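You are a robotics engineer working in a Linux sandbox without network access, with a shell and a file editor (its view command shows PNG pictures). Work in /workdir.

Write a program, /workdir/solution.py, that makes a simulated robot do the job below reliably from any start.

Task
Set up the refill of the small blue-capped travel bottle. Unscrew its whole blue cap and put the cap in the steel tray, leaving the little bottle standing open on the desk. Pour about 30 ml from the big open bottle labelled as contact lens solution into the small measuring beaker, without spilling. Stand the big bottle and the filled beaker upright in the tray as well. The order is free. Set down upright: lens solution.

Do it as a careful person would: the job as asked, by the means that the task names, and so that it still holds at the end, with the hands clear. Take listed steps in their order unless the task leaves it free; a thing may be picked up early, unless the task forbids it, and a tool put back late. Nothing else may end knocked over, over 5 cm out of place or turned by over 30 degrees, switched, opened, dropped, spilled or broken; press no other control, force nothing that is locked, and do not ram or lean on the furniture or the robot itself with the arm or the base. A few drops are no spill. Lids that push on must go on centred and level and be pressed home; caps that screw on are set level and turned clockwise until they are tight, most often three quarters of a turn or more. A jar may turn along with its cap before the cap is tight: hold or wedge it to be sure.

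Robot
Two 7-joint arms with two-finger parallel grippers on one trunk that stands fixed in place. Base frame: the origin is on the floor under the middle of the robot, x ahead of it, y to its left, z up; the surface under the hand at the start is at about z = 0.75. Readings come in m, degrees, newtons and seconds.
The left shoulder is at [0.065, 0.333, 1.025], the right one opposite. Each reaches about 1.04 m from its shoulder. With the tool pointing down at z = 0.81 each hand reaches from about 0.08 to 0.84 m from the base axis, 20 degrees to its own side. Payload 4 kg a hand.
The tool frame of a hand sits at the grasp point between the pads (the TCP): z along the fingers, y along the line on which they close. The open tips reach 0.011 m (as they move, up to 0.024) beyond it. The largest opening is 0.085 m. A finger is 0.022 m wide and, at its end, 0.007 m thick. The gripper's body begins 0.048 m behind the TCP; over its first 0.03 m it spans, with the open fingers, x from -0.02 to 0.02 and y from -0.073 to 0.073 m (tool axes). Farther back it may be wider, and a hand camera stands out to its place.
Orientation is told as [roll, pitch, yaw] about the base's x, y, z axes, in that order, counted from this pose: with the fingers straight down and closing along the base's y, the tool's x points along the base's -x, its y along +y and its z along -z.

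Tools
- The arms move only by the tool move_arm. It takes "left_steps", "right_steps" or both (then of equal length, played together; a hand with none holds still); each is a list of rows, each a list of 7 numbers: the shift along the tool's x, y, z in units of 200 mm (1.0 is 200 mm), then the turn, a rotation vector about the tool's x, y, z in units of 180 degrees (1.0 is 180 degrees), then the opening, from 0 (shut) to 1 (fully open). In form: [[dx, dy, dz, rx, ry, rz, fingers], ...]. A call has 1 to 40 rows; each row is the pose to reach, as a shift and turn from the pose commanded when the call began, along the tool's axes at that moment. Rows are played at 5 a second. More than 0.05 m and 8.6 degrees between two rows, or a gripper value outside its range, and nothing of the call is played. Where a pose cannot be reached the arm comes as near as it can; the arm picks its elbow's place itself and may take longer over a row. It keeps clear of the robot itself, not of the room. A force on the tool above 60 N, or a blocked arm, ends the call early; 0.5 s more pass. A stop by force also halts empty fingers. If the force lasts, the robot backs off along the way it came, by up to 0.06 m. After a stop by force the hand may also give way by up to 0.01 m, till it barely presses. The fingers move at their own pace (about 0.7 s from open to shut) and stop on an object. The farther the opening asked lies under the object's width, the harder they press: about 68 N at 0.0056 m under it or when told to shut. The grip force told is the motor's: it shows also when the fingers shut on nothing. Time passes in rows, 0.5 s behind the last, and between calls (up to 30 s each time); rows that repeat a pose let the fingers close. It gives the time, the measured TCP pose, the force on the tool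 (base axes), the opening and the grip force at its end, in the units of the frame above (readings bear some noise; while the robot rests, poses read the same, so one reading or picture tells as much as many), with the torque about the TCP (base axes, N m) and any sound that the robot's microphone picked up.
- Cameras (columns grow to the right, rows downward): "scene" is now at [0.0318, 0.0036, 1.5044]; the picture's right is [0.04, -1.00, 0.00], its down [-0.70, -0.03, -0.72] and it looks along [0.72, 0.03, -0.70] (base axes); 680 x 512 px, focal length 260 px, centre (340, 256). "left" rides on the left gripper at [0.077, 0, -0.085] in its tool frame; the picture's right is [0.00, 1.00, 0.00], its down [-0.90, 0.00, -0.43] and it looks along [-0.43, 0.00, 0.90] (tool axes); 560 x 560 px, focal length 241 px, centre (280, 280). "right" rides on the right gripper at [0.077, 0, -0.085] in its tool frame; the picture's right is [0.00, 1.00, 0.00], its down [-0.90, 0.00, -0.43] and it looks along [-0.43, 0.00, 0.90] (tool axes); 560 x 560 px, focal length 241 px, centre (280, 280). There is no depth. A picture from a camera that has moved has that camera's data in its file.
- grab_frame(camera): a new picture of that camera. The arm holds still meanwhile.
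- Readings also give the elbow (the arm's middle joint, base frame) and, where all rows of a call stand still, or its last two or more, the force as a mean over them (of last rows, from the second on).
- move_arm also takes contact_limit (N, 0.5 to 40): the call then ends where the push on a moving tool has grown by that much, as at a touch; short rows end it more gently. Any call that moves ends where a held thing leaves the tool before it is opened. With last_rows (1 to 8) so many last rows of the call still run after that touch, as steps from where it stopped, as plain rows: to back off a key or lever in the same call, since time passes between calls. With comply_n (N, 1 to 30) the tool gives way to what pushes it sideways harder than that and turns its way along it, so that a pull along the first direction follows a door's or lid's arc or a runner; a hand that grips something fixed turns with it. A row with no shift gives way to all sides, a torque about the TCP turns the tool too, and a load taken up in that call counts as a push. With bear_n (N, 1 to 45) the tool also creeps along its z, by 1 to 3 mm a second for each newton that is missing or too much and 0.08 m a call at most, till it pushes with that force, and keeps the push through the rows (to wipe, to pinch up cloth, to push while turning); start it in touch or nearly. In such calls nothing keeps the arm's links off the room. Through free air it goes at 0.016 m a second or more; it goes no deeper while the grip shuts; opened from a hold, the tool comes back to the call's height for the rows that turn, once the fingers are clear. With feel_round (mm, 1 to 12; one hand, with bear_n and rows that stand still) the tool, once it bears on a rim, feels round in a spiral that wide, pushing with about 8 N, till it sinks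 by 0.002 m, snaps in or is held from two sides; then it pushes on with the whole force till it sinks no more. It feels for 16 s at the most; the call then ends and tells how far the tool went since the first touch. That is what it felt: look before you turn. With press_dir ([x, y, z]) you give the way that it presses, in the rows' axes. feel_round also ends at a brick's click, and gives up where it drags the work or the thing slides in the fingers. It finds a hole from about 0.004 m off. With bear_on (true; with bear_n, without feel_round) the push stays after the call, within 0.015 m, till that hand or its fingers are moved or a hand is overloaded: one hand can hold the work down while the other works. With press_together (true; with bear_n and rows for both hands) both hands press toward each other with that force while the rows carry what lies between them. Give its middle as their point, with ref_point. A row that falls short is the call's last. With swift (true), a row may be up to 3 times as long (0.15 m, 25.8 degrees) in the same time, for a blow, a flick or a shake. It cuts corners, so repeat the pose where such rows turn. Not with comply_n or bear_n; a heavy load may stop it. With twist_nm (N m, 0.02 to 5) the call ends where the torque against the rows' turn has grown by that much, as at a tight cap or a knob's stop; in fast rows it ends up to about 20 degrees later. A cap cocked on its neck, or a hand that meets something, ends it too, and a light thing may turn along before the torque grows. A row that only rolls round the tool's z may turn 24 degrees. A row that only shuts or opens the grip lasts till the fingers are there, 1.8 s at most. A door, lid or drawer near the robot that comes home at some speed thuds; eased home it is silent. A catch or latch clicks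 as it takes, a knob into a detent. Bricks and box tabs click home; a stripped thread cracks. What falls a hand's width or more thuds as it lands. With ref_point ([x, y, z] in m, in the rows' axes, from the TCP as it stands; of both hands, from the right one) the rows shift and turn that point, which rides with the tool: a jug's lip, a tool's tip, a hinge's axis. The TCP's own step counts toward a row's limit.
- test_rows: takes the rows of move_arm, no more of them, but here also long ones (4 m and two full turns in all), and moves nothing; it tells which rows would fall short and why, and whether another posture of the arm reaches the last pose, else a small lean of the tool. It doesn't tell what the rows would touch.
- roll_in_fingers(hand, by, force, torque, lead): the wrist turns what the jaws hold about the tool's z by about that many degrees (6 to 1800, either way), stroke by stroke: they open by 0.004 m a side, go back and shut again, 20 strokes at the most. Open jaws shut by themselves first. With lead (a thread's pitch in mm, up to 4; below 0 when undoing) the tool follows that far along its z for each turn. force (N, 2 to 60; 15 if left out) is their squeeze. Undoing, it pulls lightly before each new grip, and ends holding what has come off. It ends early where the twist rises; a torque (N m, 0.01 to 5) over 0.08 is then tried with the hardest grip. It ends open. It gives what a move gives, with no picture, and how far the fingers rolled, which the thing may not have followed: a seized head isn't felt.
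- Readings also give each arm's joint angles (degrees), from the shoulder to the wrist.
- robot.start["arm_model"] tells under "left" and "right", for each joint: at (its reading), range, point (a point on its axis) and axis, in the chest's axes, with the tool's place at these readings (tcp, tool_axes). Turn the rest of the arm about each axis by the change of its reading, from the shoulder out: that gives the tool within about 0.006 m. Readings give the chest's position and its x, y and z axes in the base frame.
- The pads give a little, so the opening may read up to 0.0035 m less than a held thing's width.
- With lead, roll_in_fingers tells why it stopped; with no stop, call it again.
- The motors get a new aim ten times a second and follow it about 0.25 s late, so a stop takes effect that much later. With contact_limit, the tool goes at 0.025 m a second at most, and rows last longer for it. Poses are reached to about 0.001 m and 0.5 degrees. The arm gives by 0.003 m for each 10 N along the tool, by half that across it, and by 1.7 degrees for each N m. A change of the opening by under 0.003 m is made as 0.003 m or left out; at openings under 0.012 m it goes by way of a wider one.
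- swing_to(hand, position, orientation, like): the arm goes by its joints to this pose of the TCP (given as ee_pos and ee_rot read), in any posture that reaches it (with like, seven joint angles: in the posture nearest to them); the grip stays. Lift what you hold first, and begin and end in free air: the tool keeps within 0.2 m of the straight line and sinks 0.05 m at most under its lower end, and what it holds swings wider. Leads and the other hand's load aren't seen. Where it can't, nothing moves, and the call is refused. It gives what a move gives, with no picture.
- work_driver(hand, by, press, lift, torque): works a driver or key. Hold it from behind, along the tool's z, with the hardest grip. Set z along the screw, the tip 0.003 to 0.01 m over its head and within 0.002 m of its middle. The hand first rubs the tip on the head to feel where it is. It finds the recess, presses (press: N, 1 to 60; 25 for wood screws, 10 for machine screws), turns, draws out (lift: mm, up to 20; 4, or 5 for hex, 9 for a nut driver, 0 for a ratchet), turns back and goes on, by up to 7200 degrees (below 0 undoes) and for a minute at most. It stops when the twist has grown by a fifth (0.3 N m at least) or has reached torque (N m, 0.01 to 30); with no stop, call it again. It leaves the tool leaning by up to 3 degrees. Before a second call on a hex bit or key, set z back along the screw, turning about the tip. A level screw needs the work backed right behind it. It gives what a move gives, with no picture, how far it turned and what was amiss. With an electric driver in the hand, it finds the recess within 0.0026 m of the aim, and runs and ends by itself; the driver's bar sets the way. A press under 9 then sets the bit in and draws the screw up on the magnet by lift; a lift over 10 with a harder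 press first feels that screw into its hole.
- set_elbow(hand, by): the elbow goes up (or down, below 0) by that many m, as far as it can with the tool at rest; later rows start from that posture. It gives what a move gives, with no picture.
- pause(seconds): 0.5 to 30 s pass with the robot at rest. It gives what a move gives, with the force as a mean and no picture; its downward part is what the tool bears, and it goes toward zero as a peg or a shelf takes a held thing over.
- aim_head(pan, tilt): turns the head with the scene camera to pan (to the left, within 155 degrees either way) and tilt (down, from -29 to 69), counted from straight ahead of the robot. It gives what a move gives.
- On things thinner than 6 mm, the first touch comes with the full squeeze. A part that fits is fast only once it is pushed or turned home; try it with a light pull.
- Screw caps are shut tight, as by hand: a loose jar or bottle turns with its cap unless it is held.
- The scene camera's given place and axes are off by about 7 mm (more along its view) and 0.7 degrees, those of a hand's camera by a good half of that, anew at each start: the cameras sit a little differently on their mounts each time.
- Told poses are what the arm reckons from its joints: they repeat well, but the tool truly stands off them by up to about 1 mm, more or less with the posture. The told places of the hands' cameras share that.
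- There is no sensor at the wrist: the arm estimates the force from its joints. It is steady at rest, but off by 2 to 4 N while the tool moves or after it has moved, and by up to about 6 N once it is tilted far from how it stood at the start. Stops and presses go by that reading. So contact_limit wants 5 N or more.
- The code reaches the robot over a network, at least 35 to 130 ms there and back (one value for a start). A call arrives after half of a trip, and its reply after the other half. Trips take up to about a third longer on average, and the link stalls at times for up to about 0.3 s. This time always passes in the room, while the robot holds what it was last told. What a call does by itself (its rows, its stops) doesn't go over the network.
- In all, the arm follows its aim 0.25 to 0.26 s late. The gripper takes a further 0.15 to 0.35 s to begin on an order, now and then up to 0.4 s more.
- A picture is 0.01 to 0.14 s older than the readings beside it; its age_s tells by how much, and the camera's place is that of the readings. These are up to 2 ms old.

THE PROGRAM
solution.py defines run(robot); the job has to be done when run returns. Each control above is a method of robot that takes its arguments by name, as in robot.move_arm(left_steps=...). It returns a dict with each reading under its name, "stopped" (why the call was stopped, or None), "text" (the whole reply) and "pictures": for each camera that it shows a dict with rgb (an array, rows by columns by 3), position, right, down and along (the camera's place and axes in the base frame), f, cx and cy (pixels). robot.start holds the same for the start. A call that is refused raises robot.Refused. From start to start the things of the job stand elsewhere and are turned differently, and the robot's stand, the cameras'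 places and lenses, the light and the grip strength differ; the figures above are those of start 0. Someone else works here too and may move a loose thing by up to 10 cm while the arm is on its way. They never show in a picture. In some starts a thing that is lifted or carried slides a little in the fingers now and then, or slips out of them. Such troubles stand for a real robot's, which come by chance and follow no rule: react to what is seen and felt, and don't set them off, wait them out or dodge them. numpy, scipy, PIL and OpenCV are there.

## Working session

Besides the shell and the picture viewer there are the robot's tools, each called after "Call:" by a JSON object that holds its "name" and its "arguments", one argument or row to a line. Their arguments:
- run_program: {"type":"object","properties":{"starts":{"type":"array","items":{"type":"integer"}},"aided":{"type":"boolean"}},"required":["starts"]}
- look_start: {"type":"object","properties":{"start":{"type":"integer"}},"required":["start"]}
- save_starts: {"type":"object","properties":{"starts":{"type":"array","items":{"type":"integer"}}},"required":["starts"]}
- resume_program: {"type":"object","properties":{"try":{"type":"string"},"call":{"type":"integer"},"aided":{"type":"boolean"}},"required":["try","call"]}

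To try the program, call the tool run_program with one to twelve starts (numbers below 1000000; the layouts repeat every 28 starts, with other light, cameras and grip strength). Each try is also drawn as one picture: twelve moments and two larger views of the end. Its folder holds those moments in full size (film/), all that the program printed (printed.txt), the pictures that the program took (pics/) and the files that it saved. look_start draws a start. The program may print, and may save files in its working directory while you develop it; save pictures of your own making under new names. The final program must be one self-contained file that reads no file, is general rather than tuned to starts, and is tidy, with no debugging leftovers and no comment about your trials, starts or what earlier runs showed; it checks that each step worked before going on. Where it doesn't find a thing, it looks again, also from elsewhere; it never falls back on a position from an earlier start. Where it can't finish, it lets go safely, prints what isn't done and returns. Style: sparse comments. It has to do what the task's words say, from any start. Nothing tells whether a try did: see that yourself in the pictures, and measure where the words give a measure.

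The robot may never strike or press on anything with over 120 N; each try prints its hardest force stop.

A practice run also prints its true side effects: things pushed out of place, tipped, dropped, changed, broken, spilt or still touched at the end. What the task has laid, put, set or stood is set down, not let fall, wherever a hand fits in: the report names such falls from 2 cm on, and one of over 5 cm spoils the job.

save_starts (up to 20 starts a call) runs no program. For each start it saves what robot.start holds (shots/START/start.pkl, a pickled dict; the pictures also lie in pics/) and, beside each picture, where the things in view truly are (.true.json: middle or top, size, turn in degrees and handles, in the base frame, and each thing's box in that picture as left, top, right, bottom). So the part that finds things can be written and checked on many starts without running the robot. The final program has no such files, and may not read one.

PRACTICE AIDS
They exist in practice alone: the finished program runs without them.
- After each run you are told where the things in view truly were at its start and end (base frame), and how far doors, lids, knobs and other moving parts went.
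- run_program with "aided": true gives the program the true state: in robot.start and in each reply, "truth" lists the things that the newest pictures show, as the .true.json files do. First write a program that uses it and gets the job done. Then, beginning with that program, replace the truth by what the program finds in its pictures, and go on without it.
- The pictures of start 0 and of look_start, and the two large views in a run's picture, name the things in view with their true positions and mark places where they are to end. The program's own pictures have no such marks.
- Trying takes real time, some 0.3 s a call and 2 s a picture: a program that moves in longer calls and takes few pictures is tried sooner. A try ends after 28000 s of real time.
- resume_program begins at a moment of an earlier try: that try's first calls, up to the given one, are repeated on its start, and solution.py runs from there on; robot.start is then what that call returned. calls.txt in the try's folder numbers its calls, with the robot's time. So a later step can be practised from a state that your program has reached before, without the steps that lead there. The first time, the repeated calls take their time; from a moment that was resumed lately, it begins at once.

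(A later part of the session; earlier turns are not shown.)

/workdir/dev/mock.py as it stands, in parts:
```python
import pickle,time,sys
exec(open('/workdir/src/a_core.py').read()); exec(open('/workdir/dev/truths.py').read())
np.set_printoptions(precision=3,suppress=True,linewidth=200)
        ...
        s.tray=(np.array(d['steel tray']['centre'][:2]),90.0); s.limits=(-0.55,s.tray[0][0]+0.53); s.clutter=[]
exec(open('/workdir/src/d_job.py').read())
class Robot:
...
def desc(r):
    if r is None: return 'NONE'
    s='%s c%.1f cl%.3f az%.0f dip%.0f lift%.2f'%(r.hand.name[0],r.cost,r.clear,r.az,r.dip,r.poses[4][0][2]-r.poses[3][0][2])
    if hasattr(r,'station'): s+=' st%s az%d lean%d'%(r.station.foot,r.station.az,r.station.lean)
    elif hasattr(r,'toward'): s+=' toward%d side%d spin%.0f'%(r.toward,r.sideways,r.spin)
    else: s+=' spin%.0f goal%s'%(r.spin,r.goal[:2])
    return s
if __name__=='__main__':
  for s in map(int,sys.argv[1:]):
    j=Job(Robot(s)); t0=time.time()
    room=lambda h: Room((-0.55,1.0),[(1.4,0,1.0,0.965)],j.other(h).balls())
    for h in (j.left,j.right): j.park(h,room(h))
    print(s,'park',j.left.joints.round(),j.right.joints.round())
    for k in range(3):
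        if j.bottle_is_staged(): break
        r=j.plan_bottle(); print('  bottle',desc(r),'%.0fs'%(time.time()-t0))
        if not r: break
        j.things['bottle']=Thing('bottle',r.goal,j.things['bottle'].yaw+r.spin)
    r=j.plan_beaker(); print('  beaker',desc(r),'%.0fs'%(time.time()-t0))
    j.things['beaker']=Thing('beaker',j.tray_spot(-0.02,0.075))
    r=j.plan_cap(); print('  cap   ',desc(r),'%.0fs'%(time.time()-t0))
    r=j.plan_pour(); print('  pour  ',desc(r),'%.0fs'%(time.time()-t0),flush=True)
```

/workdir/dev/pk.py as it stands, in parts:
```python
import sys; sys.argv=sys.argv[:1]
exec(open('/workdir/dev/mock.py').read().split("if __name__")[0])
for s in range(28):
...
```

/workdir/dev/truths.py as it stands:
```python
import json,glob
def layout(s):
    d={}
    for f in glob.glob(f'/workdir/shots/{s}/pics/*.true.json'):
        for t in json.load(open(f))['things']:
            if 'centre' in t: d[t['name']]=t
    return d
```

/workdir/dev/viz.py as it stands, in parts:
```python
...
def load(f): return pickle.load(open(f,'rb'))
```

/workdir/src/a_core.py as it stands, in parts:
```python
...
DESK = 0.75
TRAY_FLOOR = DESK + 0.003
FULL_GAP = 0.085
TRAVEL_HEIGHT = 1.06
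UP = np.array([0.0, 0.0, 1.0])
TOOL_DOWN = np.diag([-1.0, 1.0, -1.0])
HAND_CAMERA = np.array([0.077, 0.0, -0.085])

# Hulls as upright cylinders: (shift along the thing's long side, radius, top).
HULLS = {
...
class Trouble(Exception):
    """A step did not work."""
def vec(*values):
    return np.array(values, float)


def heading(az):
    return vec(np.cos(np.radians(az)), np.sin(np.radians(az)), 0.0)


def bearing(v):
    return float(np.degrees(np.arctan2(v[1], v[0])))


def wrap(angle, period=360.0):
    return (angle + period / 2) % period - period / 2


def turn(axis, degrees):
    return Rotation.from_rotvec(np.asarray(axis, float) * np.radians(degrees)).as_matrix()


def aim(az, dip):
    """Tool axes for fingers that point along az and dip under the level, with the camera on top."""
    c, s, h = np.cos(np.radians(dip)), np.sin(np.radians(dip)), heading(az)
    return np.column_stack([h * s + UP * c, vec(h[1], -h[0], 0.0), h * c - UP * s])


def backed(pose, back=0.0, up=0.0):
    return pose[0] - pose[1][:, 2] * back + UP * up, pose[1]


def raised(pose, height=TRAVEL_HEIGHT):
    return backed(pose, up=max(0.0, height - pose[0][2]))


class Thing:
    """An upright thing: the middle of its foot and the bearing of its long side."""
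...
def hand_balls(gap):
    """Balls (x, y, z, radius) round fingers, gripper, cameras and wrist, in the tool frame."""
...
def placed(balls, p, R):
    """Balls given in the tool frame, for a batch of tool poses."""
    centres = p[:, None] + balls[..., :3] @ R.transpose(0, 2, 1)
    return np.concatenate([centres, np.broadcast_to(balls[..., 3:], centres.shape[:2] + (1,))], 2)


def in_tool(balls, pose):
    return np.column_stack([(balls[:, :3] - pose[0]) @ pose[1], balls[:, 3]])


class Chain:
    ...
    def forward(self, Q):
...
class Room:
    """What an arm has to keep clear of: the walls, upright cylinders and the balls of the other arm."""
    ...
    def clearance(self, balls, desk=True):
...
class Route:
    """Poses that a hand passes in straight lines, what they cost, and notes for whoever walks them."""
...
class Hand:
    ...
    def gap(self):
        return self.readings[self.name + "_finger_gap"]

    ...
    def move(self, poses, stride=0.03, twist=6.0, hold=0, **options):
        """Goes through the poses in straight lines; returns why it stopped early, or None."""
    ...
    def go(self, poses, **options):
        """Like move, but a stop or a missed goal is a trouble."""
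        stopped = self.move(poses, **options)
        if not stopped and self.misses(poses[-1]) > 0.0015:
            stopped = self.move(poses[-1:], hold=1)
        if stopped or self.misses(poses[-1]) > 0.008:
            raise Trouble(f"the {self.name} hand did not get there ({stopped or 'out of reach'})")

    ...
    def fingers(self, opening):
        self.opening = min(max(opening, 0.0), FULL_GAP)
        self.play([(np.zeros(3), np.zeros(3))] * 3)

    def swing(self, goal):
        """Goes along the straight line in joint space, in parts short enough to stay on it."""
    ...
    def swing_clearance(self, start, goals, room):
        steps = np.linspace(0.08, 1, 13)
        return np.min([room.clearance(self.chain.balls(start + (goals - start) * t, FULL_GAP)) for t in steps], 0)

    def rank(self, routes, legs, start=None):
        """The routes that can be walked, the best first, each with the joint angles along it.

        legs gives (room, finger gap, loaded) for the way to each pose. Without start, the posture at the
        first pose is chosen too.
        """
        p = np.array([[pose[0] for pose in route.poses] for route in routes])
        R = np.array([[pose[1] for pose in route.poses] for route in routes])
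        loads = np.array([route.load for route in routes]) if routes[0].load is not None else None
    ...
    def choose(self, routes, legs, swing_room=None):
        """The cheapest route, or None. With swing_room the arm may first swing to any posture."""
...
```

```bash
cd /workdir; python3 - <<'EOF'
s=open('src/a_core.py').read()
s=s.replace('''HAND_CAMERA = np.array([0.077, 0.0, -0.085])
''','''HAND_CAMERA = np.array([0.077, 0.0, -0.085])
REST = np.array([-26.0, -12.0, 1.0, 116.0, -50.0, 52.0, 76.0])
''')
s=s.replace('''    def rank(self, routes, legs, start=None):''','''    def reach(self, goal, room):
        """Swings to these joint angles, by a detour where the straight line is not clear."""
        start = self.joints
        if np.abs(goal - start).max() < 2:
            return
        detours = np.random.default_rng(0).normal(size=(400, 7)) * np.linspace(0, 45, 400)[:, None]
        vias = np.clip((start + goal) / 2 + detours, self.chain.low + 8, self.chain.high - 8)
        clear = np.minimum(self.swing_clearance(start, vias, room), self.swing_clearance(goal, vias, room))
        ends = room.clearance(self.chain.balls(np.array([start, goal]), FULL_GAP)).min()
        best = np.argmin(np.abs(detours).max(1) / 30 + 100 * np.clip(min(ends, 0.04) - clear, 0, None))
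        if clear[best] < min(ends - 0.005, 0.005):
            raise Trouble(f"there is no free way for the {self.name} arm")
        for joints in [vias[best]] * bool(best) + [goal]:
            self.swing(joints)

    def rank(self, routes, legs, start=None):''')
open('src/a_core.py','w').write(s)

s=open('src/d_job.py').read()
a=s.index('    def park(self'); b=s.index('    def approach(self')
s=s[:a]+s[b:]
s=s.replace('''    "travel": (0.036, 0.008, 0.06, 0.028),
''','''    "travel": (0.036, 0.008, 0.06, 0.028),
    "cap": (0.026, 0.0, 0.05, 0.025),
''')
s=s.replace('''class Job:
    def __init__(self, robot):''','''class Planner:
    def __init__(self, robot):''')
s=s.replace('''        spots = [(self.tray_spot(ahead, left), abs(ahead) * 5 + abs(left) * 3)
                 for ahead in (-0.042, 0.0, 0.042) for left in (-0.04, 0.0, 0.03, 0.06, 0.09)]
''','')
s=s.replace('station=station, spots=spots))','station=station))')
s=s.replace('''            top = foot + spin @ UP * CAP_GRIP, spin @ aim(az, 90)
            poses = [raised(backed(top, 0.1)), backed(top, 0.1), top, (top[0], top[1] @ turn(UP, 40)),
                     (top[0], top[1] @ turn(UP, -40)), backed(top, 0.06)]
            stations.append(Route(poses, ahead''','''            stations.append(Route(unscrewing_poses(foot, spin @ aim(az, 90)), ahead''')
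s=s.replace('''class Planner:''','''def unscrewing_poses(foot, axes):
    top = foot - axes[:, 2] * CAP_GRIP
    first, last = axes @ turn(UP, STROKE / 2), axes @ turn(UP, -STROKE / 2)
    return [raised(backed((top, first), 0.1)), backed((top, first), 0.1), (top, first), (top, last), backed((top, last), 0.05)]


class Planner:''')
s=s.replace("[(room, 0.045, False)] * 6)","[(room, 0.045, False)] * 5)")
s=s.replace("CAP_GRIP = 0.087\n","CAP_GRIP, STROKE = 0.087, 60\n")
s+='''
    def cap_spots(self):
        return [(self.tray_spot(ahead, left), abs(ahead - 0.035) * 10 + abs(left - 0.03) * 10)
                for ahead in (-0.042, 0.0, 0.04) for left in (-0.09, -0.04, 0.0, 0.02, 0.04, 0.06, 0.09)]

    def plan_loose_cap(self):
        cap, plans = self.things["cap"], []
        for hand in (self.left, self.right):
            options = [(az, dip, goal, spin, cost + (90 - dip) / 20 + abs(spin) / 150)
                       for az in range(-90, 91, 30) for dip in (55, 70, 90) for goal, cost in self.cap_spots()
                       for spin in (-60, 0, 60)]
            plans.append(self.transfer(hand, "cap", "cap", options))
        return min(filter(None, plans), key=lambda route: route.cost, default=None)

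    def plan_cap_down(self):
        """From where the right hand holds the cap to a free spot of the tray."""
        now, routes = self.right.pose, []
        for (goal, cost), az, lean, lift in itertools.product(self.cap_spots(), range(-180, 180, 20), (0, 12), (0.0, 0.1, 0.17)):
            down = goal + UP * 0.022, turn(heading(120), -lean) @ aim(az, 90)
            height = now[0][2] + lift
            poses = [now, raised(now, height), raised(down, height), down, raised(down)]
            routes.append(Route(poses, cost + lean / 6 + lift * 10, self.right.held, goal=goal))
        room = self.room(self.right, ["cap"])
        return self.right.choose(routes, [(room, 0.025, True)] * 4 + [(room, 0.04, False)])

    def plan_watch(self, pour):
        """Where the right hand's camera sees into the beaker, clear of all that the left hand does."""
        postures = np.concatenate([pour.joints, (pour.joints[1:] + pour.joints[:-1]) / 2, [REST]])
        p, R, _, _ = self.left.chain.forward(postures)
        balls = np.concatenate([self.left.chain.balls(postures, 0.06), placed(pour.load, p, R)], 1)
        pouring = Room(self.scene.limits, [], balls[len(pour.joints) - 2])
        middle, routes = self.things["beaker"].foot + UP * 0.035, []
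        for az, slope, far, pitch in itertools.product(range(-180, 180, 10), (50, 57), (0.16, 0.19, 0.23), (-24, -8, 8)):
            line, axes = aim(az, slope)[:, 2], aim(az, slope + pitch)
            sight = np.column_stack([middle - np.outer(np.linspace(0.045, far, 8), line), np.zeros(8)])
            hidden = np.clip(0.03 - pouring.clearance(sight, desk=False), 0, None)
            pose = middle - line * far - axes @ HAND_CAMERA, axes
            cost = hidden * 200 + (far - 0.16) * 25 + abs(pitch + 24) / 40 + abs(slope - 52) / 10
            routes.append(Route([raised(pose), pose], cost + abs(abs(wrap(az - pour.toward)) - 125) / 60))
        rooms = self.room(self.right), self.room(self.right, other=balls.reshape(-1, 4))
        return self.right.choose(routes, [(room, FULL_GAP, False) for room in rooms], rooms[0])
'''
open('src/c_plan.py','w').write(s)
EOF
cat > src/d_job.py <<'EOF'


class Job(Planner):
    def __init__(self, robot):
        super().__init__(robot)
        self.cap_is_off, self.poured = False, 0.0

    def rest(self):
        for hand in (self.left, self.right):
            hand.reach(REST, self.room(hand))
            if hand.opening < FULL_GAP - 0.002:
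                hand.fingers(FULL_GAP)

    def withdraw(self, hand, back=0.07):
        hand.move([backed(hand.pose, back)], stride=0.02)
        hand.move([raised(hand.pose)])

    def take(self, route):
        """Goes in with two close looks on the way, and grips; returns the pose of the grip."""
        hand, kind = route.hand, route.kind
        opening, width = GRIPS[route.grip][2:]
        planned = self.things[kind].foot
        hand.fingers(opening)
        hand.swing(route.joints[0])
        grasp = route.poses[3]
        for back in (0.12, 0.06):
            hand.go([backed(grasp, back)])
            if not self.scene.look(kind, hand.name) or np.linalg.norm(self.things[kind].foot - planned) > 0.015:
                self.withdraw(hand, 0.12 - back)
                raise Trouble(f"the {kind} is not where it was")
            grasp = grip_pose(route.grip, self.things[kind].foot, route.az, route.dip)
        hand.go([backed(grasp, 0.05)])
        hand.go([grasp], stride=0.005, contact_limit=8)
        hand.fingers(0.0 if route.grip != "beaker" else width - 0.007)
        note("grip", route.grip, hand.gap, self.readings[hand.name + "_finger_force"], self.readings[hand.name + "_wrist_force"])
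        if abs(hand.gap - width) > 0.005:
            raise Trouble(f"the {kind} is not between the fingers")
        hand.held, hand.release = in_tool(self.things[kind].balls(), grasp), opening
        self.scene.held(kind, hand, "gripped")
        return grasp

    def set_down(self, hand, pose):
        for _ in range(3):
            stopped = hand.move([backed(pose, up=0.008)], stride=0.005, contact_limit=8) or \
                hand.move([backed(pose, up=-0.008)], stride=0.002, contact_limit=8)
            note("down", stopped, (hand.pose[0] - pose[0]).round(4), self.readings[hand.name + "_wrist_force"], hand.gap)
            if hand.pose[0][2] < pose[0][2] + 0.015:
                break
        hand.fingers(hand.release)
        hand.held = None

    def put(self, route):
        hand, kind = route.hand, route.kind
        grasp = self.take(route)
        thing = self.things[kind]
        hand.go([raised(grasp, route.poses[4][0][2])], stride=0.012)
        self.scene.held(kind, hand, "lifted")
        hand.go(route.poses[5:6], stride=0.02, twist=5)
        self.scene.held(kind, hand, "carried")
        self.set_down(hand, route.poses[6])
        self.things[kind] = Thing(kind, route.goal, thing.yaw + route.spin)
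        hand.go(route.poses[7:8], stride=0.02)
        self.scene.look(kind, hand.name)
        hand.go(route.poses[8:])

    def unscrew(self, foot, axes):
        right, room = self.right, self.room(self.right, ["travel"])
        route = right.choose([Route(unscrewing_poses(foot, axes))], [(room, 0.04, False)] * 5, room)
        if not route:
            raise Trouble("the right hand cannot get at the cap")
        note("unscrew", route.cost, route.clear)
        right.fingers(0.045)
        right.swing(route.joints[0])
        right.go(route.poses[1:2])
        self.scene.held("travel", self.left, "station")
        self.scene.grab("right", "over cap")
        right.go(route.poses[2:3], stride=0.005, contact_limit=8)
        self.scene.held("travel", self.left, "round cap")
        for stroke in range(20):
            self.readings.update(self.robot.roll_in_fingers(hand="right", by=-STROKE, force=25, torque=1.5, lead=-3))
            note("roll", self.readings["time_s"], self.readings["stopped"], self.readings["fingers rolled"], right.gap, right.pose[0].round(4), self.readings["right_ee_rot"], self.left.pose[0].round(4))
            if self.readings["right_finger_force"] > 5:
                break
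            right.opening = right.gap
            right.go([(right.pose[0], route.poses[2][1])], twist=8)
        else:
            raise Trouble("the cap does not come off")
        right.opening, right.release = 0.019, 0.04
        self.scene.held("travel", self.left, "loose")
        right.go([backed(right.pose, 0.045)], stride=0.005, contact_limit=8)
        right.held = np.array([[0.0, 0.0, 0.008, 0.015]])
        self.cap_is_off = True
        self.scene.held("travel", self.left, "off")

    def uncap(self, route):
        left, right, station = self.left, self.right, route.station
        grasp = self.take(route)
        lifted = raised(grasp, route.poses[4][0][2])
        left.go([lifted], stride=0.012)
        self.scene.held("travel", left, "lifted")
        left.go(route.poses[5:], stride=0.02, twist=5)
        self.unscrew(station.foot, station.spin @ aim(station.az, 90))
        left.go([route.poses[5], lifted], stride=0.02, twist=5)
        self.scene.held("travel", left, "back")
        self.set_down(left, grasp)
        left.go([backed(grasp, 0.06)], stride=0.015)
        self.scene.look("travel", "left")
        left.go([backed(grasp, 0.12), raised(backed(grasp, 0.12))])
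        left.reach(REST, self.room(left))
        down = self.plan_cap_down()
        if not down:
            raise Trouble("there is no room for the cap in the tray")
        right.go(down.poses[1:3], stride=0.02)
        right.go([backed(down.poses[3], up=0.03)], stride=0.015)
        self.scene.held("cap", right, "carried")
        self.set_down(right, down.poses[3])
        self.things["cap"] = Thing("cap", down.goal)
        right.go(down.poses[4:])

    def pour(self, route):
        left, right = self.left, self.right
        watch = self.plan_watch(route)
        if not watch:
            raise Trouble("the beaker cannot be watched")
        note("watch", watch.cost, watch.clear, watch.poses[1][0].round(3), watch.poses[1][1][:, 2].round(2))
        right.swing(watch.joints[0])
        right.go(watch.poses[1:])
        self.scene.look("beaker", "right")
        grasp = self.take(route)
        at = lambda tilt: self.pouring_pose(grasp, route.toward, route.spin, tilt)
        way = [raised(grasp, route.poses[4][0][2]), route.poses[5], at(45), at(65), at(76)]
        left.go(way[:1], stride=0.012)
        self.scene.held("bottle", left, "lifted")
        left.go(way[1:], stride=0.015, twist=3)
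        self.scene.held("bottle", left, "tilted")
        self.meter(at)
        left.go(way[::-1], stride=0.015, twist=3)
        self.scene.grab("right", "filled")
        self.set_down(left, grasp)
        left.go([backed(grasp, 0.06)], stride=0.015)
        self.scene.look("bottle", "left")
        left.go([backed(grasp, 0.12), raised(backed(grasp, 0.12))])
        right.go(watch.poses[:1])

    def meter(self, at):
        def weigh():
            self.readings.update(self.robot.pause(seconds=0.6))
            return self.readings["left_mean force"][2]
        self.scene.grab("right", "pour 76")
        first = None
        for tilt in [80, 83, 85] + list(np.arange(86, 104, 0.5)):
            self.left.move([at(tilt)])
            w = weigh()
            first = w if tilt <= 83 else first
            ml = (w - first) / 0.00981
            self.scene.grab("right", "pour %.1f %.1f" % (tilt, ml))
            if ml > 33:
                break
        note("poured", tilt, ml)
        self.left.move([at(76)])
        self.poured = 30

    def steps_left(self):
        """(what, plan, do) for all that is not done yet, in the order preferred."""
        steps = []
        if not (self.in_tray("bottle") if self.poured else self.bottle_is_staged()):
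            steps.append(("stand the big bottle in the tray", self.plan_bottle, self.put))
        if not self.in_tray("beaker"):
            steps.append(("stand the beaker in the tray", self.plan_beaker, self.put))
        ready = not steps
        if not self.cap_is_off:
            steps.append(("unscrew the cap", self.plan_cap, self.uncap))
        elif not self.in_tray("cap"):
            steps.append(("put the cap in the tray", self.plan_loose_cap, self.put))
        if not self.poured:
            steps.append(("pour 30 ml", self.plan_pour if ready else lambda: None, self.pour))
        return steps

    def let_go(self):
        for hand in (self.right, self.left):
            if hand.pose[0][2] < TRAVEL_HEIGHT - 0.02:
                hand.fingers(FULL_GAP)
                hand.held = None
                self.withdraw(hand)

    def run(self):
        self.rest()
        self.scene.survey()
        for _ in range(9):
            if not self.steps_left():
                break
            try:
                for what, plan, do in self.steps_left():
                    route = plan()
                    if route:
                        note(what, self.readings["time_s"], route.hand.name, "c%.1f cl%.3f az%.0f dip%.0f" % (route.cost, route.clear, route.az, route.dip))
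                        do(route)
                        break
                else:
                    break
            except Trouble as trouble:
                print("Trouble:", trouble)
                self.scene.held("travel", self.left, "trouble"); self.scene.held("travel", self.right, "trouble")
                self.let_go()
            self.rest()
            self.scene.survey()
        for what, _, _ in self.steps_left():
            print("Not done:", what)


def run(robot):
    Job(robot).run()
EOF
cat > dev/b_aided.py <<'EOF'

import pickle, time
np.set_printoptions(precision=4, suppress=True, linewidth=200)
NAMES = {'lens solution bottle': 'bottle', 'measuring beaker': 'beaker', 'blue-capped travel bottle': 'travel', 'bottle cap': 'cap'}
LOG = open('log.txt', 'w')
def note(*a): print(*a, file=LOG, flush=True)

class Scene:
    def __init__(s, robot, readings):
        s.robot, s.readings, s.things, s.n = robot, readings, {}, 0
        s.limits, s.clutter, s.truth = (-0.55, 1.0), [(1.4, 0, 1.0, 0.965)], {}
        s.eat(robot.start['truth'])
    def eat(s, truth):
        s.truth.update({t['name']: t for t in truth})
        return [t['name'] for t in truth]
    def grab(s, cam, tag):
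        rep = s.robot.grab_frame(camera=cam); p = dict(rep['pictures'][cam]); s.seen = s.eat(rep['truth'])
        s.readings['time_s'] = rep.get('time_s', s.readings['time_s'])
        p['png'] = cv2.imencode('.png', p.pop('rgb')[..., ::-1])[1]
        pickle.dump(dict(p, cam=cam, tag=tag, truth=dict(s.truth), seen=s.seen, state={k: v for k, v in s.readings.items() if k not in ('pictures', 'arm_model', 'truth', 'text')},
                         things={k: (t.foot, t.yaw) for k, t in s.things.items()}), open('d%03d.pkl' % s.n, 'wb')); s.n += 1
    def update(s, only=None):
        for n, k in NAMES.items():
            t = s.truth.get(n)
            if not t or (only and k != only) or (k == 'cap' and t['centre'][2] > 0.79): continue
            z = TRAY_FLOOR if t['foot_top_z'][0] > 0.7515 else DESK
            if t['tilt'] > 10 and k != 'cap': print('TIPPED', t)
            s.things[k] = Thing(k, [*t['centre'][:2], z], t['yaw'])
    def survey(s):
        if s.n == 0: s.readings.update(s.robot.aim_head(pan=0, tilt=47))
        for cam in ('scene', 'left', 'right'): s.grab(cam, 'survey')
        s.update()
        t = s.truth['steel tray']; s.tray = np.array(t['centre'][:2]), wrap(t['yaw'] - 90, 180) + 90
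        s.limits = (-0.55, s.tray[0][0] + 0.53); s.clutter = []
        t = s.truth.get('funnel')
        if t: s.clutter.append((*t['centre'][:2], 0.04, 0.815))
        t, h = s.truth.get('screw pump'), s.truth.get('pump head')
        if t and h:
            c, h = np.array(t['centre'][:2]), np.array(h['centre'][:2])
            s.clutter += [(*(h + (c - h) * f), 0.02 if f < 0.5 else 0.008, 0.786 if f < 0.5 else 0.77) for f in np.linspace(0, 1.8, 10)]
    def look(s, kind, cam):
        s.grab(cam, 'look ' + kind); old = s.things[kind].foot; s.update(kind)
        d = s.things[kind].foot - old
        if np.linalg.norm(d) > 0.002: note('  moved', kind, d)
        return True
    def held(s, kind, hand, tag):
        s.grab(hand.name, 'held %s %s' % (kind, tag))
        t = s.truth.get([n for n in NAMES if NAMES[n] == kind][0])
        p, R = hand.pose
        if t: note('  held', kind, tag, ((np.array(t['centre']) - p) @ R * 1000).round(1), 'tilt', t['tilt'], 'z', t['foot_top_z'][0], hand.gap)
EOF
cat > build.sh <<'EOF'
#!/bin/bash
cd /workdir
if [ "$1" = aided ]; then cat src/a_core.py dev/b_aided.py src/c_plan.py src/d_job.py > solution.py
else cat src/a_core.py src/b_see.py src/c_plan.py src/d_job.py > solution.py; fi
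python3 -m py_compile solution.py && wc -l solution.py
EOF
chmod +x build.sh; ./build.sh aided
python3 - <<'EOF'
s=open('/workdir/dev/mock.py').read()
s=s.replace("exec(open('/workdir/src/d_job.py').read())","exec(open('/workdir/src/c_plan.py').read())")
s=s[:s.index("if __name__")]+'''if __name__=='__main__':
  for s in map(int,sys.argv[1:]):
    j=Planner(Robot(s)); t0=time.time()
    room=lambda h: Room((-0.55,1.0),[(1.4,0,1.0,0.965)],j.other(h).balls())
    for h in (j.left,j.right): h.reach(REST,room(h))
    print(s)
    for k in range(3):
        if j.bottle_is_staged(): break
        r=j.plan_bottle(); print('  bottle',desc(r),'%.0fs'%(time.time()-t0))
        if not r: break
        j.things['bottle']=Thing('bottle',r.goal,j.things['bottle'].yaw+r.spin)
    r=j.plan_beaker(); print('  beaker',desc(r),'%.0fs'%(time.time()-t0))
    j.things['beaker']=Thing('beaker',j.tray_spot(-0.02,0.075))
    r=j.plan_cap(); print('  cap   ',desc(r),'%.0fs'%(time.time()-t0))
    if r:
        j.left.swing(r.joints[-1]); j.readings['left_finger_gap']=j.robot.gap['left']=0.028; j.left.held=r.load[:1]; rm=j.room(j.right,['travel'])
        u=j.right.choose([Route(unscrewing_poses(r.station.foot,r.station.spin@aim(r.station.az,90)))],[(rm,0.04,False)]*5,rm)
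        print('  unscrew',u and (u.cost,u.clear)); j.left.held=None; j.left.swing(REST)
        if u:
            j.right.swing(u.joints[-1]); j.right.held=np.array([[0,0,0.008,0.015]]); d=j.plan_cap_down(); print('  capdown',d and (d.cost,d.clear,d.goal-j.tray_spot(0,0)),'%.0fs'%(time.time()-t0))
            if d: j.things['cap']=Thing('cap',d.goal)
            j.right.held=None; j.right.swing(REST)
    r=j.plan_pour(); print('  pour  ',desc(r),'%.0fs'%(time.time()-t0),flush=True)
    if r:
        w=j.plan_watch(r); print('  watch',w and (w.cost,w.clear,w.poses[1][0]-j.things['beaker'].foot,bearing(w.poses[1][1][:,2])),'%.0fs'%(time.time()-t0),flush=True)
'''
open('/workdir/dev/mock.py','w').write(s)
EOF
(OMP_NUM_THREADS=1 python3 dev/mock.py 0 22 > /tmp/m1 2>&1 &  OMP_NUM_THREADS=1 python3 dev/mock.py 1 11 > /tmp/m2 2>&1; wait); cat /tmp/m1 /tmp/m2
```

```text
875 solution.py
0
  bottle r c0.4 cl0.059 az26 dip90 lift0.04 spin-10 goal[0.47 0.05] 10s
  beaker l c1.0 cl0.035 az5 dip70 lift0.04 spin0 goal[0.45  0.187] 14s
  cap    l c2.6 cl0.035 az-9 dip26 lift0.04 st[0.47  0.292 0.795] az-80 lean20 16s
  unscrew (np.float64(5.555366797336294), np.float64(0.002737514885624858))
  capdown (np.float64(4.695453129658258), np.float64(0.015508202097090272), array([0.04, 0.09, 0.  ])) 22s
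  pour   l c2.1 cl0.024 az-90 dip14 lift0.04 toward-165 side45 spin-30 23s
  watch (np.float64(3.11008308267703), np.float64(0.022810519652985493), array([-0.121,  0.   ,  0.06 ]), 0.0) 26s
22
  bottle r c1.2 cl0.073 az10 dip58 lift0.04 spin-56 goal[ 0.47  -0.238] 8s
  beaker l c0.8 cl0.046 az-24 dip70 lift0.04 spin0 goal[ 0.45  -0.101] 12s
  cap    l c1.7 cl0.035 az-28 dip26 lift0.04 st[0.47  0.004 0.795] az-80 lean0 14s
  unscrew (np.float64(5.528390120781708), np.float64(0.002735312666656945))
  capdown (np.float64(1.379340194136263), np.float64(0.0195984902816689), array([0.04, 0.06, 0.  ])) 18s
  pour   l c2.1 cl0.031 az-90 dip14 lift0.08 toward-135 side45 spin0 19s
  watch (np.float64(9.163501226879685), np.float64(0.004737440009898394), array([-0.08 , -0.138,  0.118]), 59.99999999999999) 22s
1
  bottle r c1.2 cl0.142 az10 dip75 lift0.04 spin91 goal[ 0.52  -0.004] 11s
  beaker l c1.0 cl0.043 az-34 dip55 lift0.04 spin-30 goal[0.5   0.133] 16s
  cap    l c2.6 cl0.031 az-12 dip26 lift0.04 st[0.52  0.098 0.843] az-80 lean0 18s
  unscrew (np.float64(5.854323946901134), np.float64(0.002735339501560439))
  capdown (np.float64(4.429120476749148), np.float64(0.01550716162258172), array([0.04, 0.09, 0.  ])) 22s
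  pour   l c2.2 cl0.022 az-90 dip14 lift0.04 toward-165 side60 spin-15 24s
  watch (np.float64(1.9388356591784244), np.float64(0.029573880121589742), array([-0.121,  0.021,  0.045]), -9.999999999999998) 27s
11
  bottle r c0.9 cl0.029 az22 dip58 lift0.04 spin-12 goal[ 0.52  -0.239] 6s
  beaker l c1.0 cl0.035 az-38 dip43 lift0.04 spin-30 goal[ 0.5   -0.102] 11s
  cap    l c1.8 cl0.035 az-27 dip26 lift0.04 st[0.52  0.003 0.795] az-80 lean0 12s
  unscrew (np.float64(5.542456111800632), np.float64(0.002735280637065903))
  capdown (np.float64(1.4519577354792783), np.float64(0.019598390039799178), array([0.04, 0.06, 0.  ])) 15s
  pour   l c2.3 cl0.031 az-90 dip14 lift0.08 toward-135 side45 spin0 17s
  watch (np.float64(5.292025933939101), np.float64(0.02192514513867176), array([-0.102, -0.122,  0.118]), 49.99999999999999) 20s
```

```bash
cd /workdir; cat > /tmp/t.py <<'EOF'
exec(open('/workdir/src/a_core.py').read()); exec(open('/workdir/src/c_plan.py').read())
np.set_printoptions(precision=3,suppress=True,linewidth=200)
for dip in (20,26,33):
  g=grip_pose('travel',vec(0,0,0),0,dip); L=placed(hand_balls(0.028),g[0][None],g[1][None])[0]
  for a in (-40,-30,0,30):
    R=placed(hand_balls(0.04),vec(0,0,CAP_GRIP)[None],(aim(0,90)@turn(UP,a))[None])[0]
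    D=np.linalg.norm(L[:,None,:3]-R[None,:,:3],axis=2)-L[:,None,3]-R[None,:,3]
    i,k=np.unravel_index(D.argmin(),D.shape); print(dip,a,D.min().round(4),hand_balls(.028)[i],hand_balls(.04)[k], np.sort(D.ravel())[:8])
EOF
python3 /tmp/t.py
```

```text
20 -40 0.0145 [ 0.    -0.025 -0.035  0.016] [-0.005 -0.024  0.01   0.007] [0.015 0.017 0.018 0.019 0.019 0.019 0.02  0.023]
20 -30 0.0156 [ 0.    -0.025 -0.035  0.016] [-0.005 -0.024  0.01   0.007] [0.016 0.019 0.02  0.02  0.021 0.026 0.026 0.027]
20 0 0.0208 [ 0.     0.02  -0.01   0.012] [-0.005  0.024  0.01   0.007] [0.021 0.021 0.023 0.023 0.025 0.025 0.026 0.026]
20 30 0.0156 [ 0.     0.025 -0.035  0.016] [-0.005  0.024  0.01   0.007] [0.016 0.019 0.02  0.02  0.021 0.026 0.026 0.027]
26 -40 0.0045 [ 0.082  0.    -0.097  0.022] [ 0.    -0.02  -0.078  0.024] [0.004 0.01  0.011 0.014 0.015 0.015 0.017 0.018]
26 -30 0.0077 [ 0.082  0.    -0.097  0.022] [ 0.    -0.02  -0.078  0.024] [0.008 0.012 0.015 0.018 0.018 0.018 0.019 0.022]
26 0 0.0154 [ 0.082  0.    -0.097  0.022] [ 0.     0.    -0.115  0.04 ] [0.015 0.018 0.018 0.02  0.02  0.02  0.02  0.024]
26 30 0.0077 [ 0.082  0.    -0.097  0.022] [ 0.     0.02  -0.078  0.024] [0.008 0.012 0.015 0.018 0.018 0.018 0.019 0.022]
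33 -40 -0.0099 [ 0.082  0.    -0.097  0.022] [ 0.    -0.02  -0.078  0.024] [-0.01   0.001  0.002  0.007  0.01   0.011  0.011  0.014]
33 -30 -0.0065 [ 0.082  0.    -0.097  0.022] [ 0.    -0.02  -0.078  0.024] [-0.007  0.001  0.008  0.009  0.012  0.014  0.015  0.017]
33 0 0.001 [ 0.082  0.    -0.097  0.022] [ 0.     0.    -0.115  0.04 ] [0.001 0.004 0.004 0.016 0.016 0.019 0.019 0.023]
33 30 -0.0065 [ 0.082  0.    -0.097  0.022] [ 0.     0.02  -0.078  0.024] [-0.007  0.001  0.008  0.009  0.012  0.014  0.015  0.017]
```

```bash
cd /workdir; python3 - <<'EOF'
s=open('src/c_plan.py').read()
s=s.replace("(20, 26, 33))","(19, 24))").replace("abs(dip - 24) / 8","abs(dip - 21) / 8")
open('src/c_plan.py','w').write(s)
s=open('src/d_job.py').read()
s=s.replace('''        right, room = self.right, self.room(self.right, ["travel"])
''','''        right, balls = self.right, self.left.balls()
        room = self.room(right, ["travel"], balls[np.linalg.norm(balls[:, :3] - self.left.pose[0], axis=1) > 0.14])
''').replace("[(room, 0.04, False)] * 5, room)","[(room, 0.04, False)] * 5, self.room(right))")
open('src/d_job.py','w').write(s)
EOF
./build.sh aided
```

```text
876 solution.py
```

Call:
{"name": "run_program", "arguments": {
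  "starts": [0],
  "aided": true
}}

```text
start 0: the program crashed; ended at 19 s after 7 calls; force stops 0; side effects: none; picture: runs/008_start0/film.png
truly, at the start (base frame, m): blue-capped travel bottle middle [0.829, 0.208, 0.79], turned -80.0 degrees; steel tray top [0.47, 0.112, 0.753], turned -92.0 degrees; lens solution bottle middle [0.571, -0.085, 0.856], turned 100.0 degrees; measuring beaker middle [0.77, 0.393, 0.781], turned 45.0 degrees; steel tray middle [0.47, 0.112, 0.759], turned -90.0 degrees
truly, at the end (base frame, m): blue-capped travel bottle middle [0.829, 0.208, 0.79], turned -80.0 degrees; steel tray top [0.47, 0.112, 0.753], turned -92.0 degrees; lens solution bottle middle [0.571, -0.085, 0.856], turned 100.0 degrees; measuring beaker middle [0.77, 0.393, 0.781], turned 45.0 degrees
Traceback (most recent call last):
  File "solution.py", line 876, in run
    Job(robot).run()
    ~~~~~~~~~~~~~~^^
  File "solution.py", line 852, in run
    self.scene.survey()
    ~~~~~~~~~~~~~~~~~^^
  File "solution.py", line 435, in survey
    t = s.truth['steel tray']; s.tray = np.array(t['centre'][:2]), wrap(t['yaw'] - 90, 180) + 90
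                                                 ~^^^^^^^^^^
KeyError: 'centre'
```

```bash
cd /workdir; python3 - <<'EOF'
import json
for s in range(28):
    d=json.load(open(f'shots/{s}/pics/000_scene.true.json'))
    print(s,[(t.get('top'),t.get('centre'),t['yaw']) for t in d['things'] if t['name']=='steel tray'])
EOF
sed -i "s/s.truth.update({t\['name'\]: t for t in truth})/s.truth.update({t['name']: t for t in truth if 'centre' in t})/" dev/b_aided.py; ./build.sh aided
```

```text
0 [([0.47, 0.112, 0.753], None, -92.0), (None, [0.47, 0.112, 0.759], -90.0)]
1 [([0.52, 0.058, 0.753], None, -92.0), (None, [0.52, 0.058, 0.759], -90.0)]
2 [([0.48, -0.05, 0.753], None, -92.0), (None, [0.48, -0.05, 0.759], -90.0)]
3 [([0.52, 0.052, 0.753], None, -92.0), (None, [0.52, 0.052, 0.759], -90.0)]
4 [([0.57, 0.079, 0.753], None, -92.0), (None, [0.57, 0.079, 0.759], -90.0)]
5 [([0.47, -0.1, 0.753], None, -92.0), (None, [0.47, -0.1, 0.759], -90.0)]
6 [([0.47, 0.02, 0.753], None, -92.0), (None, [0.47, 0.02, 0.759], -90.0)]
7 [([0.47, 0.033, 0.753], None, -92.0), (None, [0.47, 0.033, 0.759], -90.0)]
8 [([0.472, -0.1, 0.753], None, -92.0), (None, [0.472, -0.1, 0.759], -90.0)]
9 [([0.47, 0.033, 0.753], None, -92.0), (None, [0.47, 0.033, 0.759], -90.0)]
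10 [([0.57, -0.092, 0.753], None, -92.0), (None, [0.57, -0.092, 0.759], -90.0)]
11 [([0.52, -0.177, 0.753], None, -92.0), (None, [0.52, -0.177, 0.759], -90.0)]
12 [([0.493, -0.05, 0.753], None, -92.0), (None, [0.493, -0.05, 0.759], -90.0)]
13 [([0.57, 0.053, 0.753], None, -92.0), (None, [0.57, 0.053, 0.759], -90.0)]
14 [([0.585, -0.05, 0.753], None, -92.0), (None, [0.585, -0.05, 0.759], -90.0)]
15 [([0.52, 0.006, 0.753], None, -92.0), (None, [0.52, 0.006, 0.759], -90.0)]
16 [([0.47, -0.157, 0.753], None, -92.0), (None, [0.47, -0.157, 0.759], -90.0)]
17 [([0.52, 0.123, 0.753], None, -92.0), (None, [0.52, 0.123, 0.759], -90.0)]
18 [([0.447, 0.0, 0.753], None, -92.0), (None, [0.447, 0.0, 0.759], -90.0)]
19 [([0.57, -0.04, 0.753], None, -92.0), (None, [0.57, -0.04, 0.759], -90.0)]
20 [([0.52, 0.132, 0.753], None, -92.0), (None, [0.52, 0.132, 0.759], -90.0)]
21 [([0.47, 0.005, 0.753], None, -92.0), (None, [0.47, 0.005, 0.759], -90.0)]
22 [([0.47, -0.176, 0.753], None, -92.0), (None, [0.47, -0.176, 0.759], -90.0)]
23 [([0.508, 0.0, 0.753], None, -92.0), (None, [0.508, 0.0, 0.759], -90.0)]
24 [([0.47, 0.065, 0.753], None, -92.0), (None, [0.47, 0.065, 0.759], -90.0)]
25 [([0.476, -0.05, 0.753], None, -92.0), (None, [0.476, -0.05, 0.759], -90.0)]
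26 [([0.52, 0.124, 0.753], None, -92.0), (None, [0.52, 0.124, 0.759], -90.0)]
27 [([0.47, 0.049, 0.753], None, -92.0), (None, [0.47, 0.049, 0.759], -90.0)]
876 solution.py
```

Call:
{"name": "run_program", "arguments": {
  "starts": [0],
  "aided": true
}}

```text
start 0: the program ran to its end; ended at 594 s after 259 calls; force stops 0; side effects: travel tipped; travel was pushed out of place; picture: runs/009_start0/film.png
truly, at the start (base frame, m): blue-capped travel bottle middle [0.829, 0.208, 0.79], turned -80.0 degrees; steel tray top [0.47, 0.112, 0.753], turned -92.0 degrees; lens solution bottle middle [0.571, -0.085, 0.856], turned 100.0 degrees; measuring beaker middle [0.77, 0.393, 0.781], turned 45.0 degrees; steel tray middle [0.47, 0.112, 0.759], turned -90.0 degrees
truly, at the end (base frame, m): blue-capped travel bottle middle [0.477, 0.263, 0.776], turned -147.0 degrees; steel tray top [0.471, 0.112, 0.753], turned -92.0 degrees; lens solution bottle middle [0.47, 0.05, 0.86], turned 89.0 degrees; measuring beaker middle [0.45, 0.187, 0.785], turned 46.0 degrees; blue flip lid middle [0.477, 0.145, 0.765], turned to -0.0 degrees (shut 0.0, open 150.0); bottle cap middle [0.482, 0.133, 0.766], turned -158.0 degrees
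truly, parts that move: pump head slides from 0 (shut) to 13 (open) mm: -0 at the start, -0 to -0 on the way, -0 at the end; blue flip lid turns from 0 (shut) to 150 (open) degrees: -0 at the start, -0 to -0 on the way, -0 at the end; pink flip lid turns from 0 (shut) to 150 (open) degrees: -0 at the start, -0 to -0 on the way, -0 at the end
Trouble: the cap does not come off
TIPPED {'name': 'blue-capped travel bottle', 'centre': [0.478, 0.262, 0.777], 'size': [0.028, 0.028, 0.08], 'yaw': -169.0, 'tilt': 68, 'foot_top_z': [0.746, 0.807]}
TIPPED {'name': 'blue-capped travel bottle', 'centre': [0.478, 0.262, 0.777], 'size': [0.028, 0.028, 0.08], 'yaw': -169.0, 'tilt': 68, 'foot_top_z': [0.746, 0.807]}
TIPPED {'name': 'blue-capped travel bottle', 'centre': [0.478, 0.262, 0.777], 'size': [0.028, 0.028, 0.08], 'yaw': -169.0, 'tilt': 68, 'foot_top_z': [0.746, 0.807]}
TIPPED {'name': 'blue-capped travel bottle', 'centre': [0.478, 0.263, 0.776], 'size': [0.028, 0.028, 0.08], 'yaw': -147.0, 'tilt': 69, 'foot_top_z': [0.748, 0.804]}
TIPPED {'name': 'blue-capped travel bottle', 'centre': [0.477, 0.263, 0.776], 'size': [0.028, 0.028, 0.08], 'yaw': -147.0, 'tilt': 70, 'foot_top_z': [0.748, 0.804]}
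TIPPED {'name': 'blue-capped travel bottle', 'centre': [0.477, 0.263, 0.776], 'size': [0.028, 0.028, 0.08], 'yaw': -147.0, 'tilt': 70, 'foot_top_z': [0.748, 0.804]}
```

```bash
cd /workdir; cut -c1-220 runs/009_start0/log.txt
```

```text
stand the big bottle in the tray 18.7 right c0.4 cl0.059 az26 dip90
grip neck 0.0248 67.8 [-0.7, 0.3, 4.7]
  held bottle gripped [ -0.5  -0.2 102.7] tilt 0 z 0.75 0.0248
  held bottle lifted [ -0.5  -0.7 102.2] tilt 0 z 0.79 0.0248
  held bottle carried [ -0.8   0.2 101.9] tilt 0 z 0.789 0.0248
down stopped in row 6 (right hand): the force on the tool changed by as much as was asked; the commanded pose now lies on the row's line, as far along as the tool got [ 0.0005 -0.0003  0.0037] [-2.3, -0.9, 0.9] 0.0248
stand the beaker in the tray 67.5 left c1.0 cl0.036 az5 dip70
grip beaker 0.0488 58.6 [0.7, 1.6, -1.7]
  held beaker gripped [-5.5  0.3 18.2] tilt 0 z 0.75 0.0488
  held beaker lifted [-4.7  0.  17.8] tilt 0 z 0.791 0.0488
  held beaker carried [-5.2 -0.4 18.3] tilt 0 z 0.791 0.0488
down stopped in row 7 (left hand): the force on the tool changed by as much as was asked; the commanded pose now lies on the row's line, as far along as the tool got [ 0.0003 -0.0004  0.002 ] [1.5, 1.6, 1.2] 0.0488
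unscrew the cap 121.2 left c2.6 cl0.031 az-9 dip19
grip travel 0.0276 67.6 [-0.2, 3.3, -2.7]
  held travel gripped [6.5 0.7 6.5] tilt 0 z 0.75 0.0276
  held travel lifted [ 6.8 -0.2  6.3] tilt 0 z 0.792 0.0276
unscrew 0.599412833259453 0.03932135901260299
  held travel station [ 7.1 -0.2  7.3] tilt 20 z 0.789 0.0276
  held travel round cap [ 7.  -0.1  7.2] tilt 20 z 0.789 0.0276
roll 172.8 None -60.0 0.0357 [0.4755 0.2624 0.8767] [-10.8, -16.9, 131.4] [0.4712 0.2879 0.8322]
roll 181.8 None -60.0 0.0361 [0.4747 0.262  0.877 ] [-10.4, -17.3, 131.6] [0.4712 0.2879 0.8322]
roll 190.8 None -60.0 0.0345 [0.476  0.2621 0.8774] [-10.4, -17.2, 131.7] [0.4712 0.2879 0.8321]
roll 199.8 None -60.0 0.0347 [0.4759 0.2625 0.8781] [-10.2, -17.2, 131.6] [0.4712 0.2879 0.8321]
roll 208.8 None -60.0 0.0361 [0.4762 0.262  0.8786] [-9.6, -17.3, 131.3] [0.4712 0.2879 0.8321]
roll 217.8 None -60.0 0.0345 [0.476  0.262  0.8789] [-10.4, -17.2, 131.7] [0.4712 0.2879 0.8322]
roll 227.0 None -60.0 0.0347 [0.4757 0.2615 0.8799] [-10.6, -17.2, 131.8] [0.4712 0.2879 0.8322]
roll 236.0 None -60.0 0.0361 [0.4752 0.2613 0.8803] [-10.3, -17.1, 131.5] [0.4712 0.2879 0.8321]
roll 246.8 None -60.0 0.0345 [0.4756 0.2613 0.8803] [-10.1, -17.3, 131.6] [0.4712 0.2879 0.8321]
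roll 255.5 None -60.0 0.0347 [0.4754 0.2609 0.8805] [-10.6, -17.2, 131.3] [0.4712 0.2879 0.8321]
roll 264.3 None -60.0 0.0357 [0.4759 0.2607 0.8816] [-9.8, -17.3, 131.6] [0.4712 0.2879 0.8321]
roll 273.6 None -60.0 0.0347 [0.476  0.2608 0.8816] [-10.8, -17.3, 131.9] [0.4712 0.2879 0.8321]
roll 282.6 None -60.0 0.0347 [0.4754 0.2603 0.8822] [-10.2, -17.1, 131.5] [0.4712 0.2879 0.8321]
roll 291.4 None -60.0 0.0361 [0.4756 0.2604 0.883 ] [-10.3, -17.5, 131.2] [0.4712 0.2879 0.8321]
roll 300.4 None -60.0 0.0347 [0.4758 0.2605 0.8829] [-10.1, -16.8, 131.7] [0.4712 0.2879 0.8321]
roll 309.5 None -60.0 0.0347 [0.476  0.2604 0.8843] [-10.4, -17.6, 131.5] [0.4712 0.2879 0.8321]
roll 318.5 None -60.0 0.0357 [0.476  0.2597 0.884 ] [-10.4, -16.9, 131.7] [0.4712 0.2879 0.8321]
roll 328.5 None -60.0 0.0347 [0.4767 0.2593 0.8835] [-10.6, -17.4, 131.9] [0.4712 0.2879 0.8321]
roll 337.4 None -60.0 0.0347 [0.4766 0.2593 0.8843] [-9.9, -17.2, 131.3] [0.4712 0.2879 0.8321]
roll 346.1 None -60.0 0.0357 [0.4766 0.2589 0.8843] [-10.4, -17.4, 131.7] [0.4712 0.2879 0.8321]
  held travel trouble [ 7.  -0.1  7.2] tilt 20 z 0.789 0.0276
  held travel trouble [-0.4  0.8 53.9] tilt 20 z 0.789 0.0357
unscrew the cap 383.0 left c3.6 cl0.022 az-58 dip24
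grip travel 0.0283 68.0 [0.8, 1.1, -1.1]
  held travel gripped [-7.5  0.4 10.8] tilt 69 z 0.748 0.0283
  held travel lifted [-8.  -0.2 11.1] tilt 69 z 0.788 0.0283
unscrew 0.598412833259453 0.03932135901260299
  held travel station [-7.8 -0.3 10.8] tilt 89 z 0.802 0.0283
  held travel round cap [-7.9 -0.2 10.9] tilt 89 z 0.803 0.0283
roll 426.8 the jaws are shut, and hold nothing 0.0 0.0 [0.4746 0.2628 0.8759] [10.5, -17.1, 68.2] [0.4705 0.2874 0.8312]
  held travel loose [-7.9 -0.2 10.9] tilt 89 z 0.802 0.0283
  held travel off [-7.9 -0.3 10.9] tilt 89 z 0.803 0.0283
  held travel back [-7.3  1.1 11. ] tilt 69 z 0.789 0.0283
down stopped in row 7 (left hand): the force on the tool changed by as much as was asked; the commanded pose now lies on the row's line, as far along as the tool got [-0.0002  0.0002  0.0015] [1.3, 3.0, -1.4] 0.0283
  held cap carried [ -2.4 -28.6  34.7] tilt 90 z 0.749 0.0189
down stopped in row 5 (right hand): the force on the tool changed by as much as was asked; the commanded pose now lies on the row's line, as far along as the tool got [0.0018 0.0027 0.0249] [1.1, -1.2, 5.8] 0.0191
down stopped in row 4 (right hand): the force on the tool changed by as much as was asked; the commanded pose now lies on the row's line, as far along as the tool got [0.0023 0.0021 0.0233] [0.8, -0.4, 3.4] 0.0191
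down stopped in row 4 (right hand): the force on the tool changed by as much as was asked; the commanded pose now lies on the row's line, as far along as the tool got [0.0005 0.0025 0.0233] [0.0, 0.4, 3.6] 0.0191
pour 30 ml 486.2 left c2.8 cl0.018 az-91 dip14
watch 2.92529357238245 0.025314144927754904 [0.329 0.187 0.813] [ 0.42  0.   -0.91]
grip body 0.0428 65.8 [3.7, 5.7, -0.2]
  held bottle gripped [3.2 0.1 4. ] tilt 0 z 0.754 0.0428
  held bottle lifted [2.9 0.6 3.8] tilt 0 z 0.794 0.0428
  held bottle tilted [3.3 0.1 3.9] tilt 76 z 0.797 0.0428
poured 86.5 92.76248725790012
down stopped in row 8 (left hand): the force on the tool changed by as much as was asked; the commanded pose now lies on the row's line, as far along as the tool got [ 0.0004 -0.0002 -0.0001] [0.1, 1.7, -3.1] 0.0428
```

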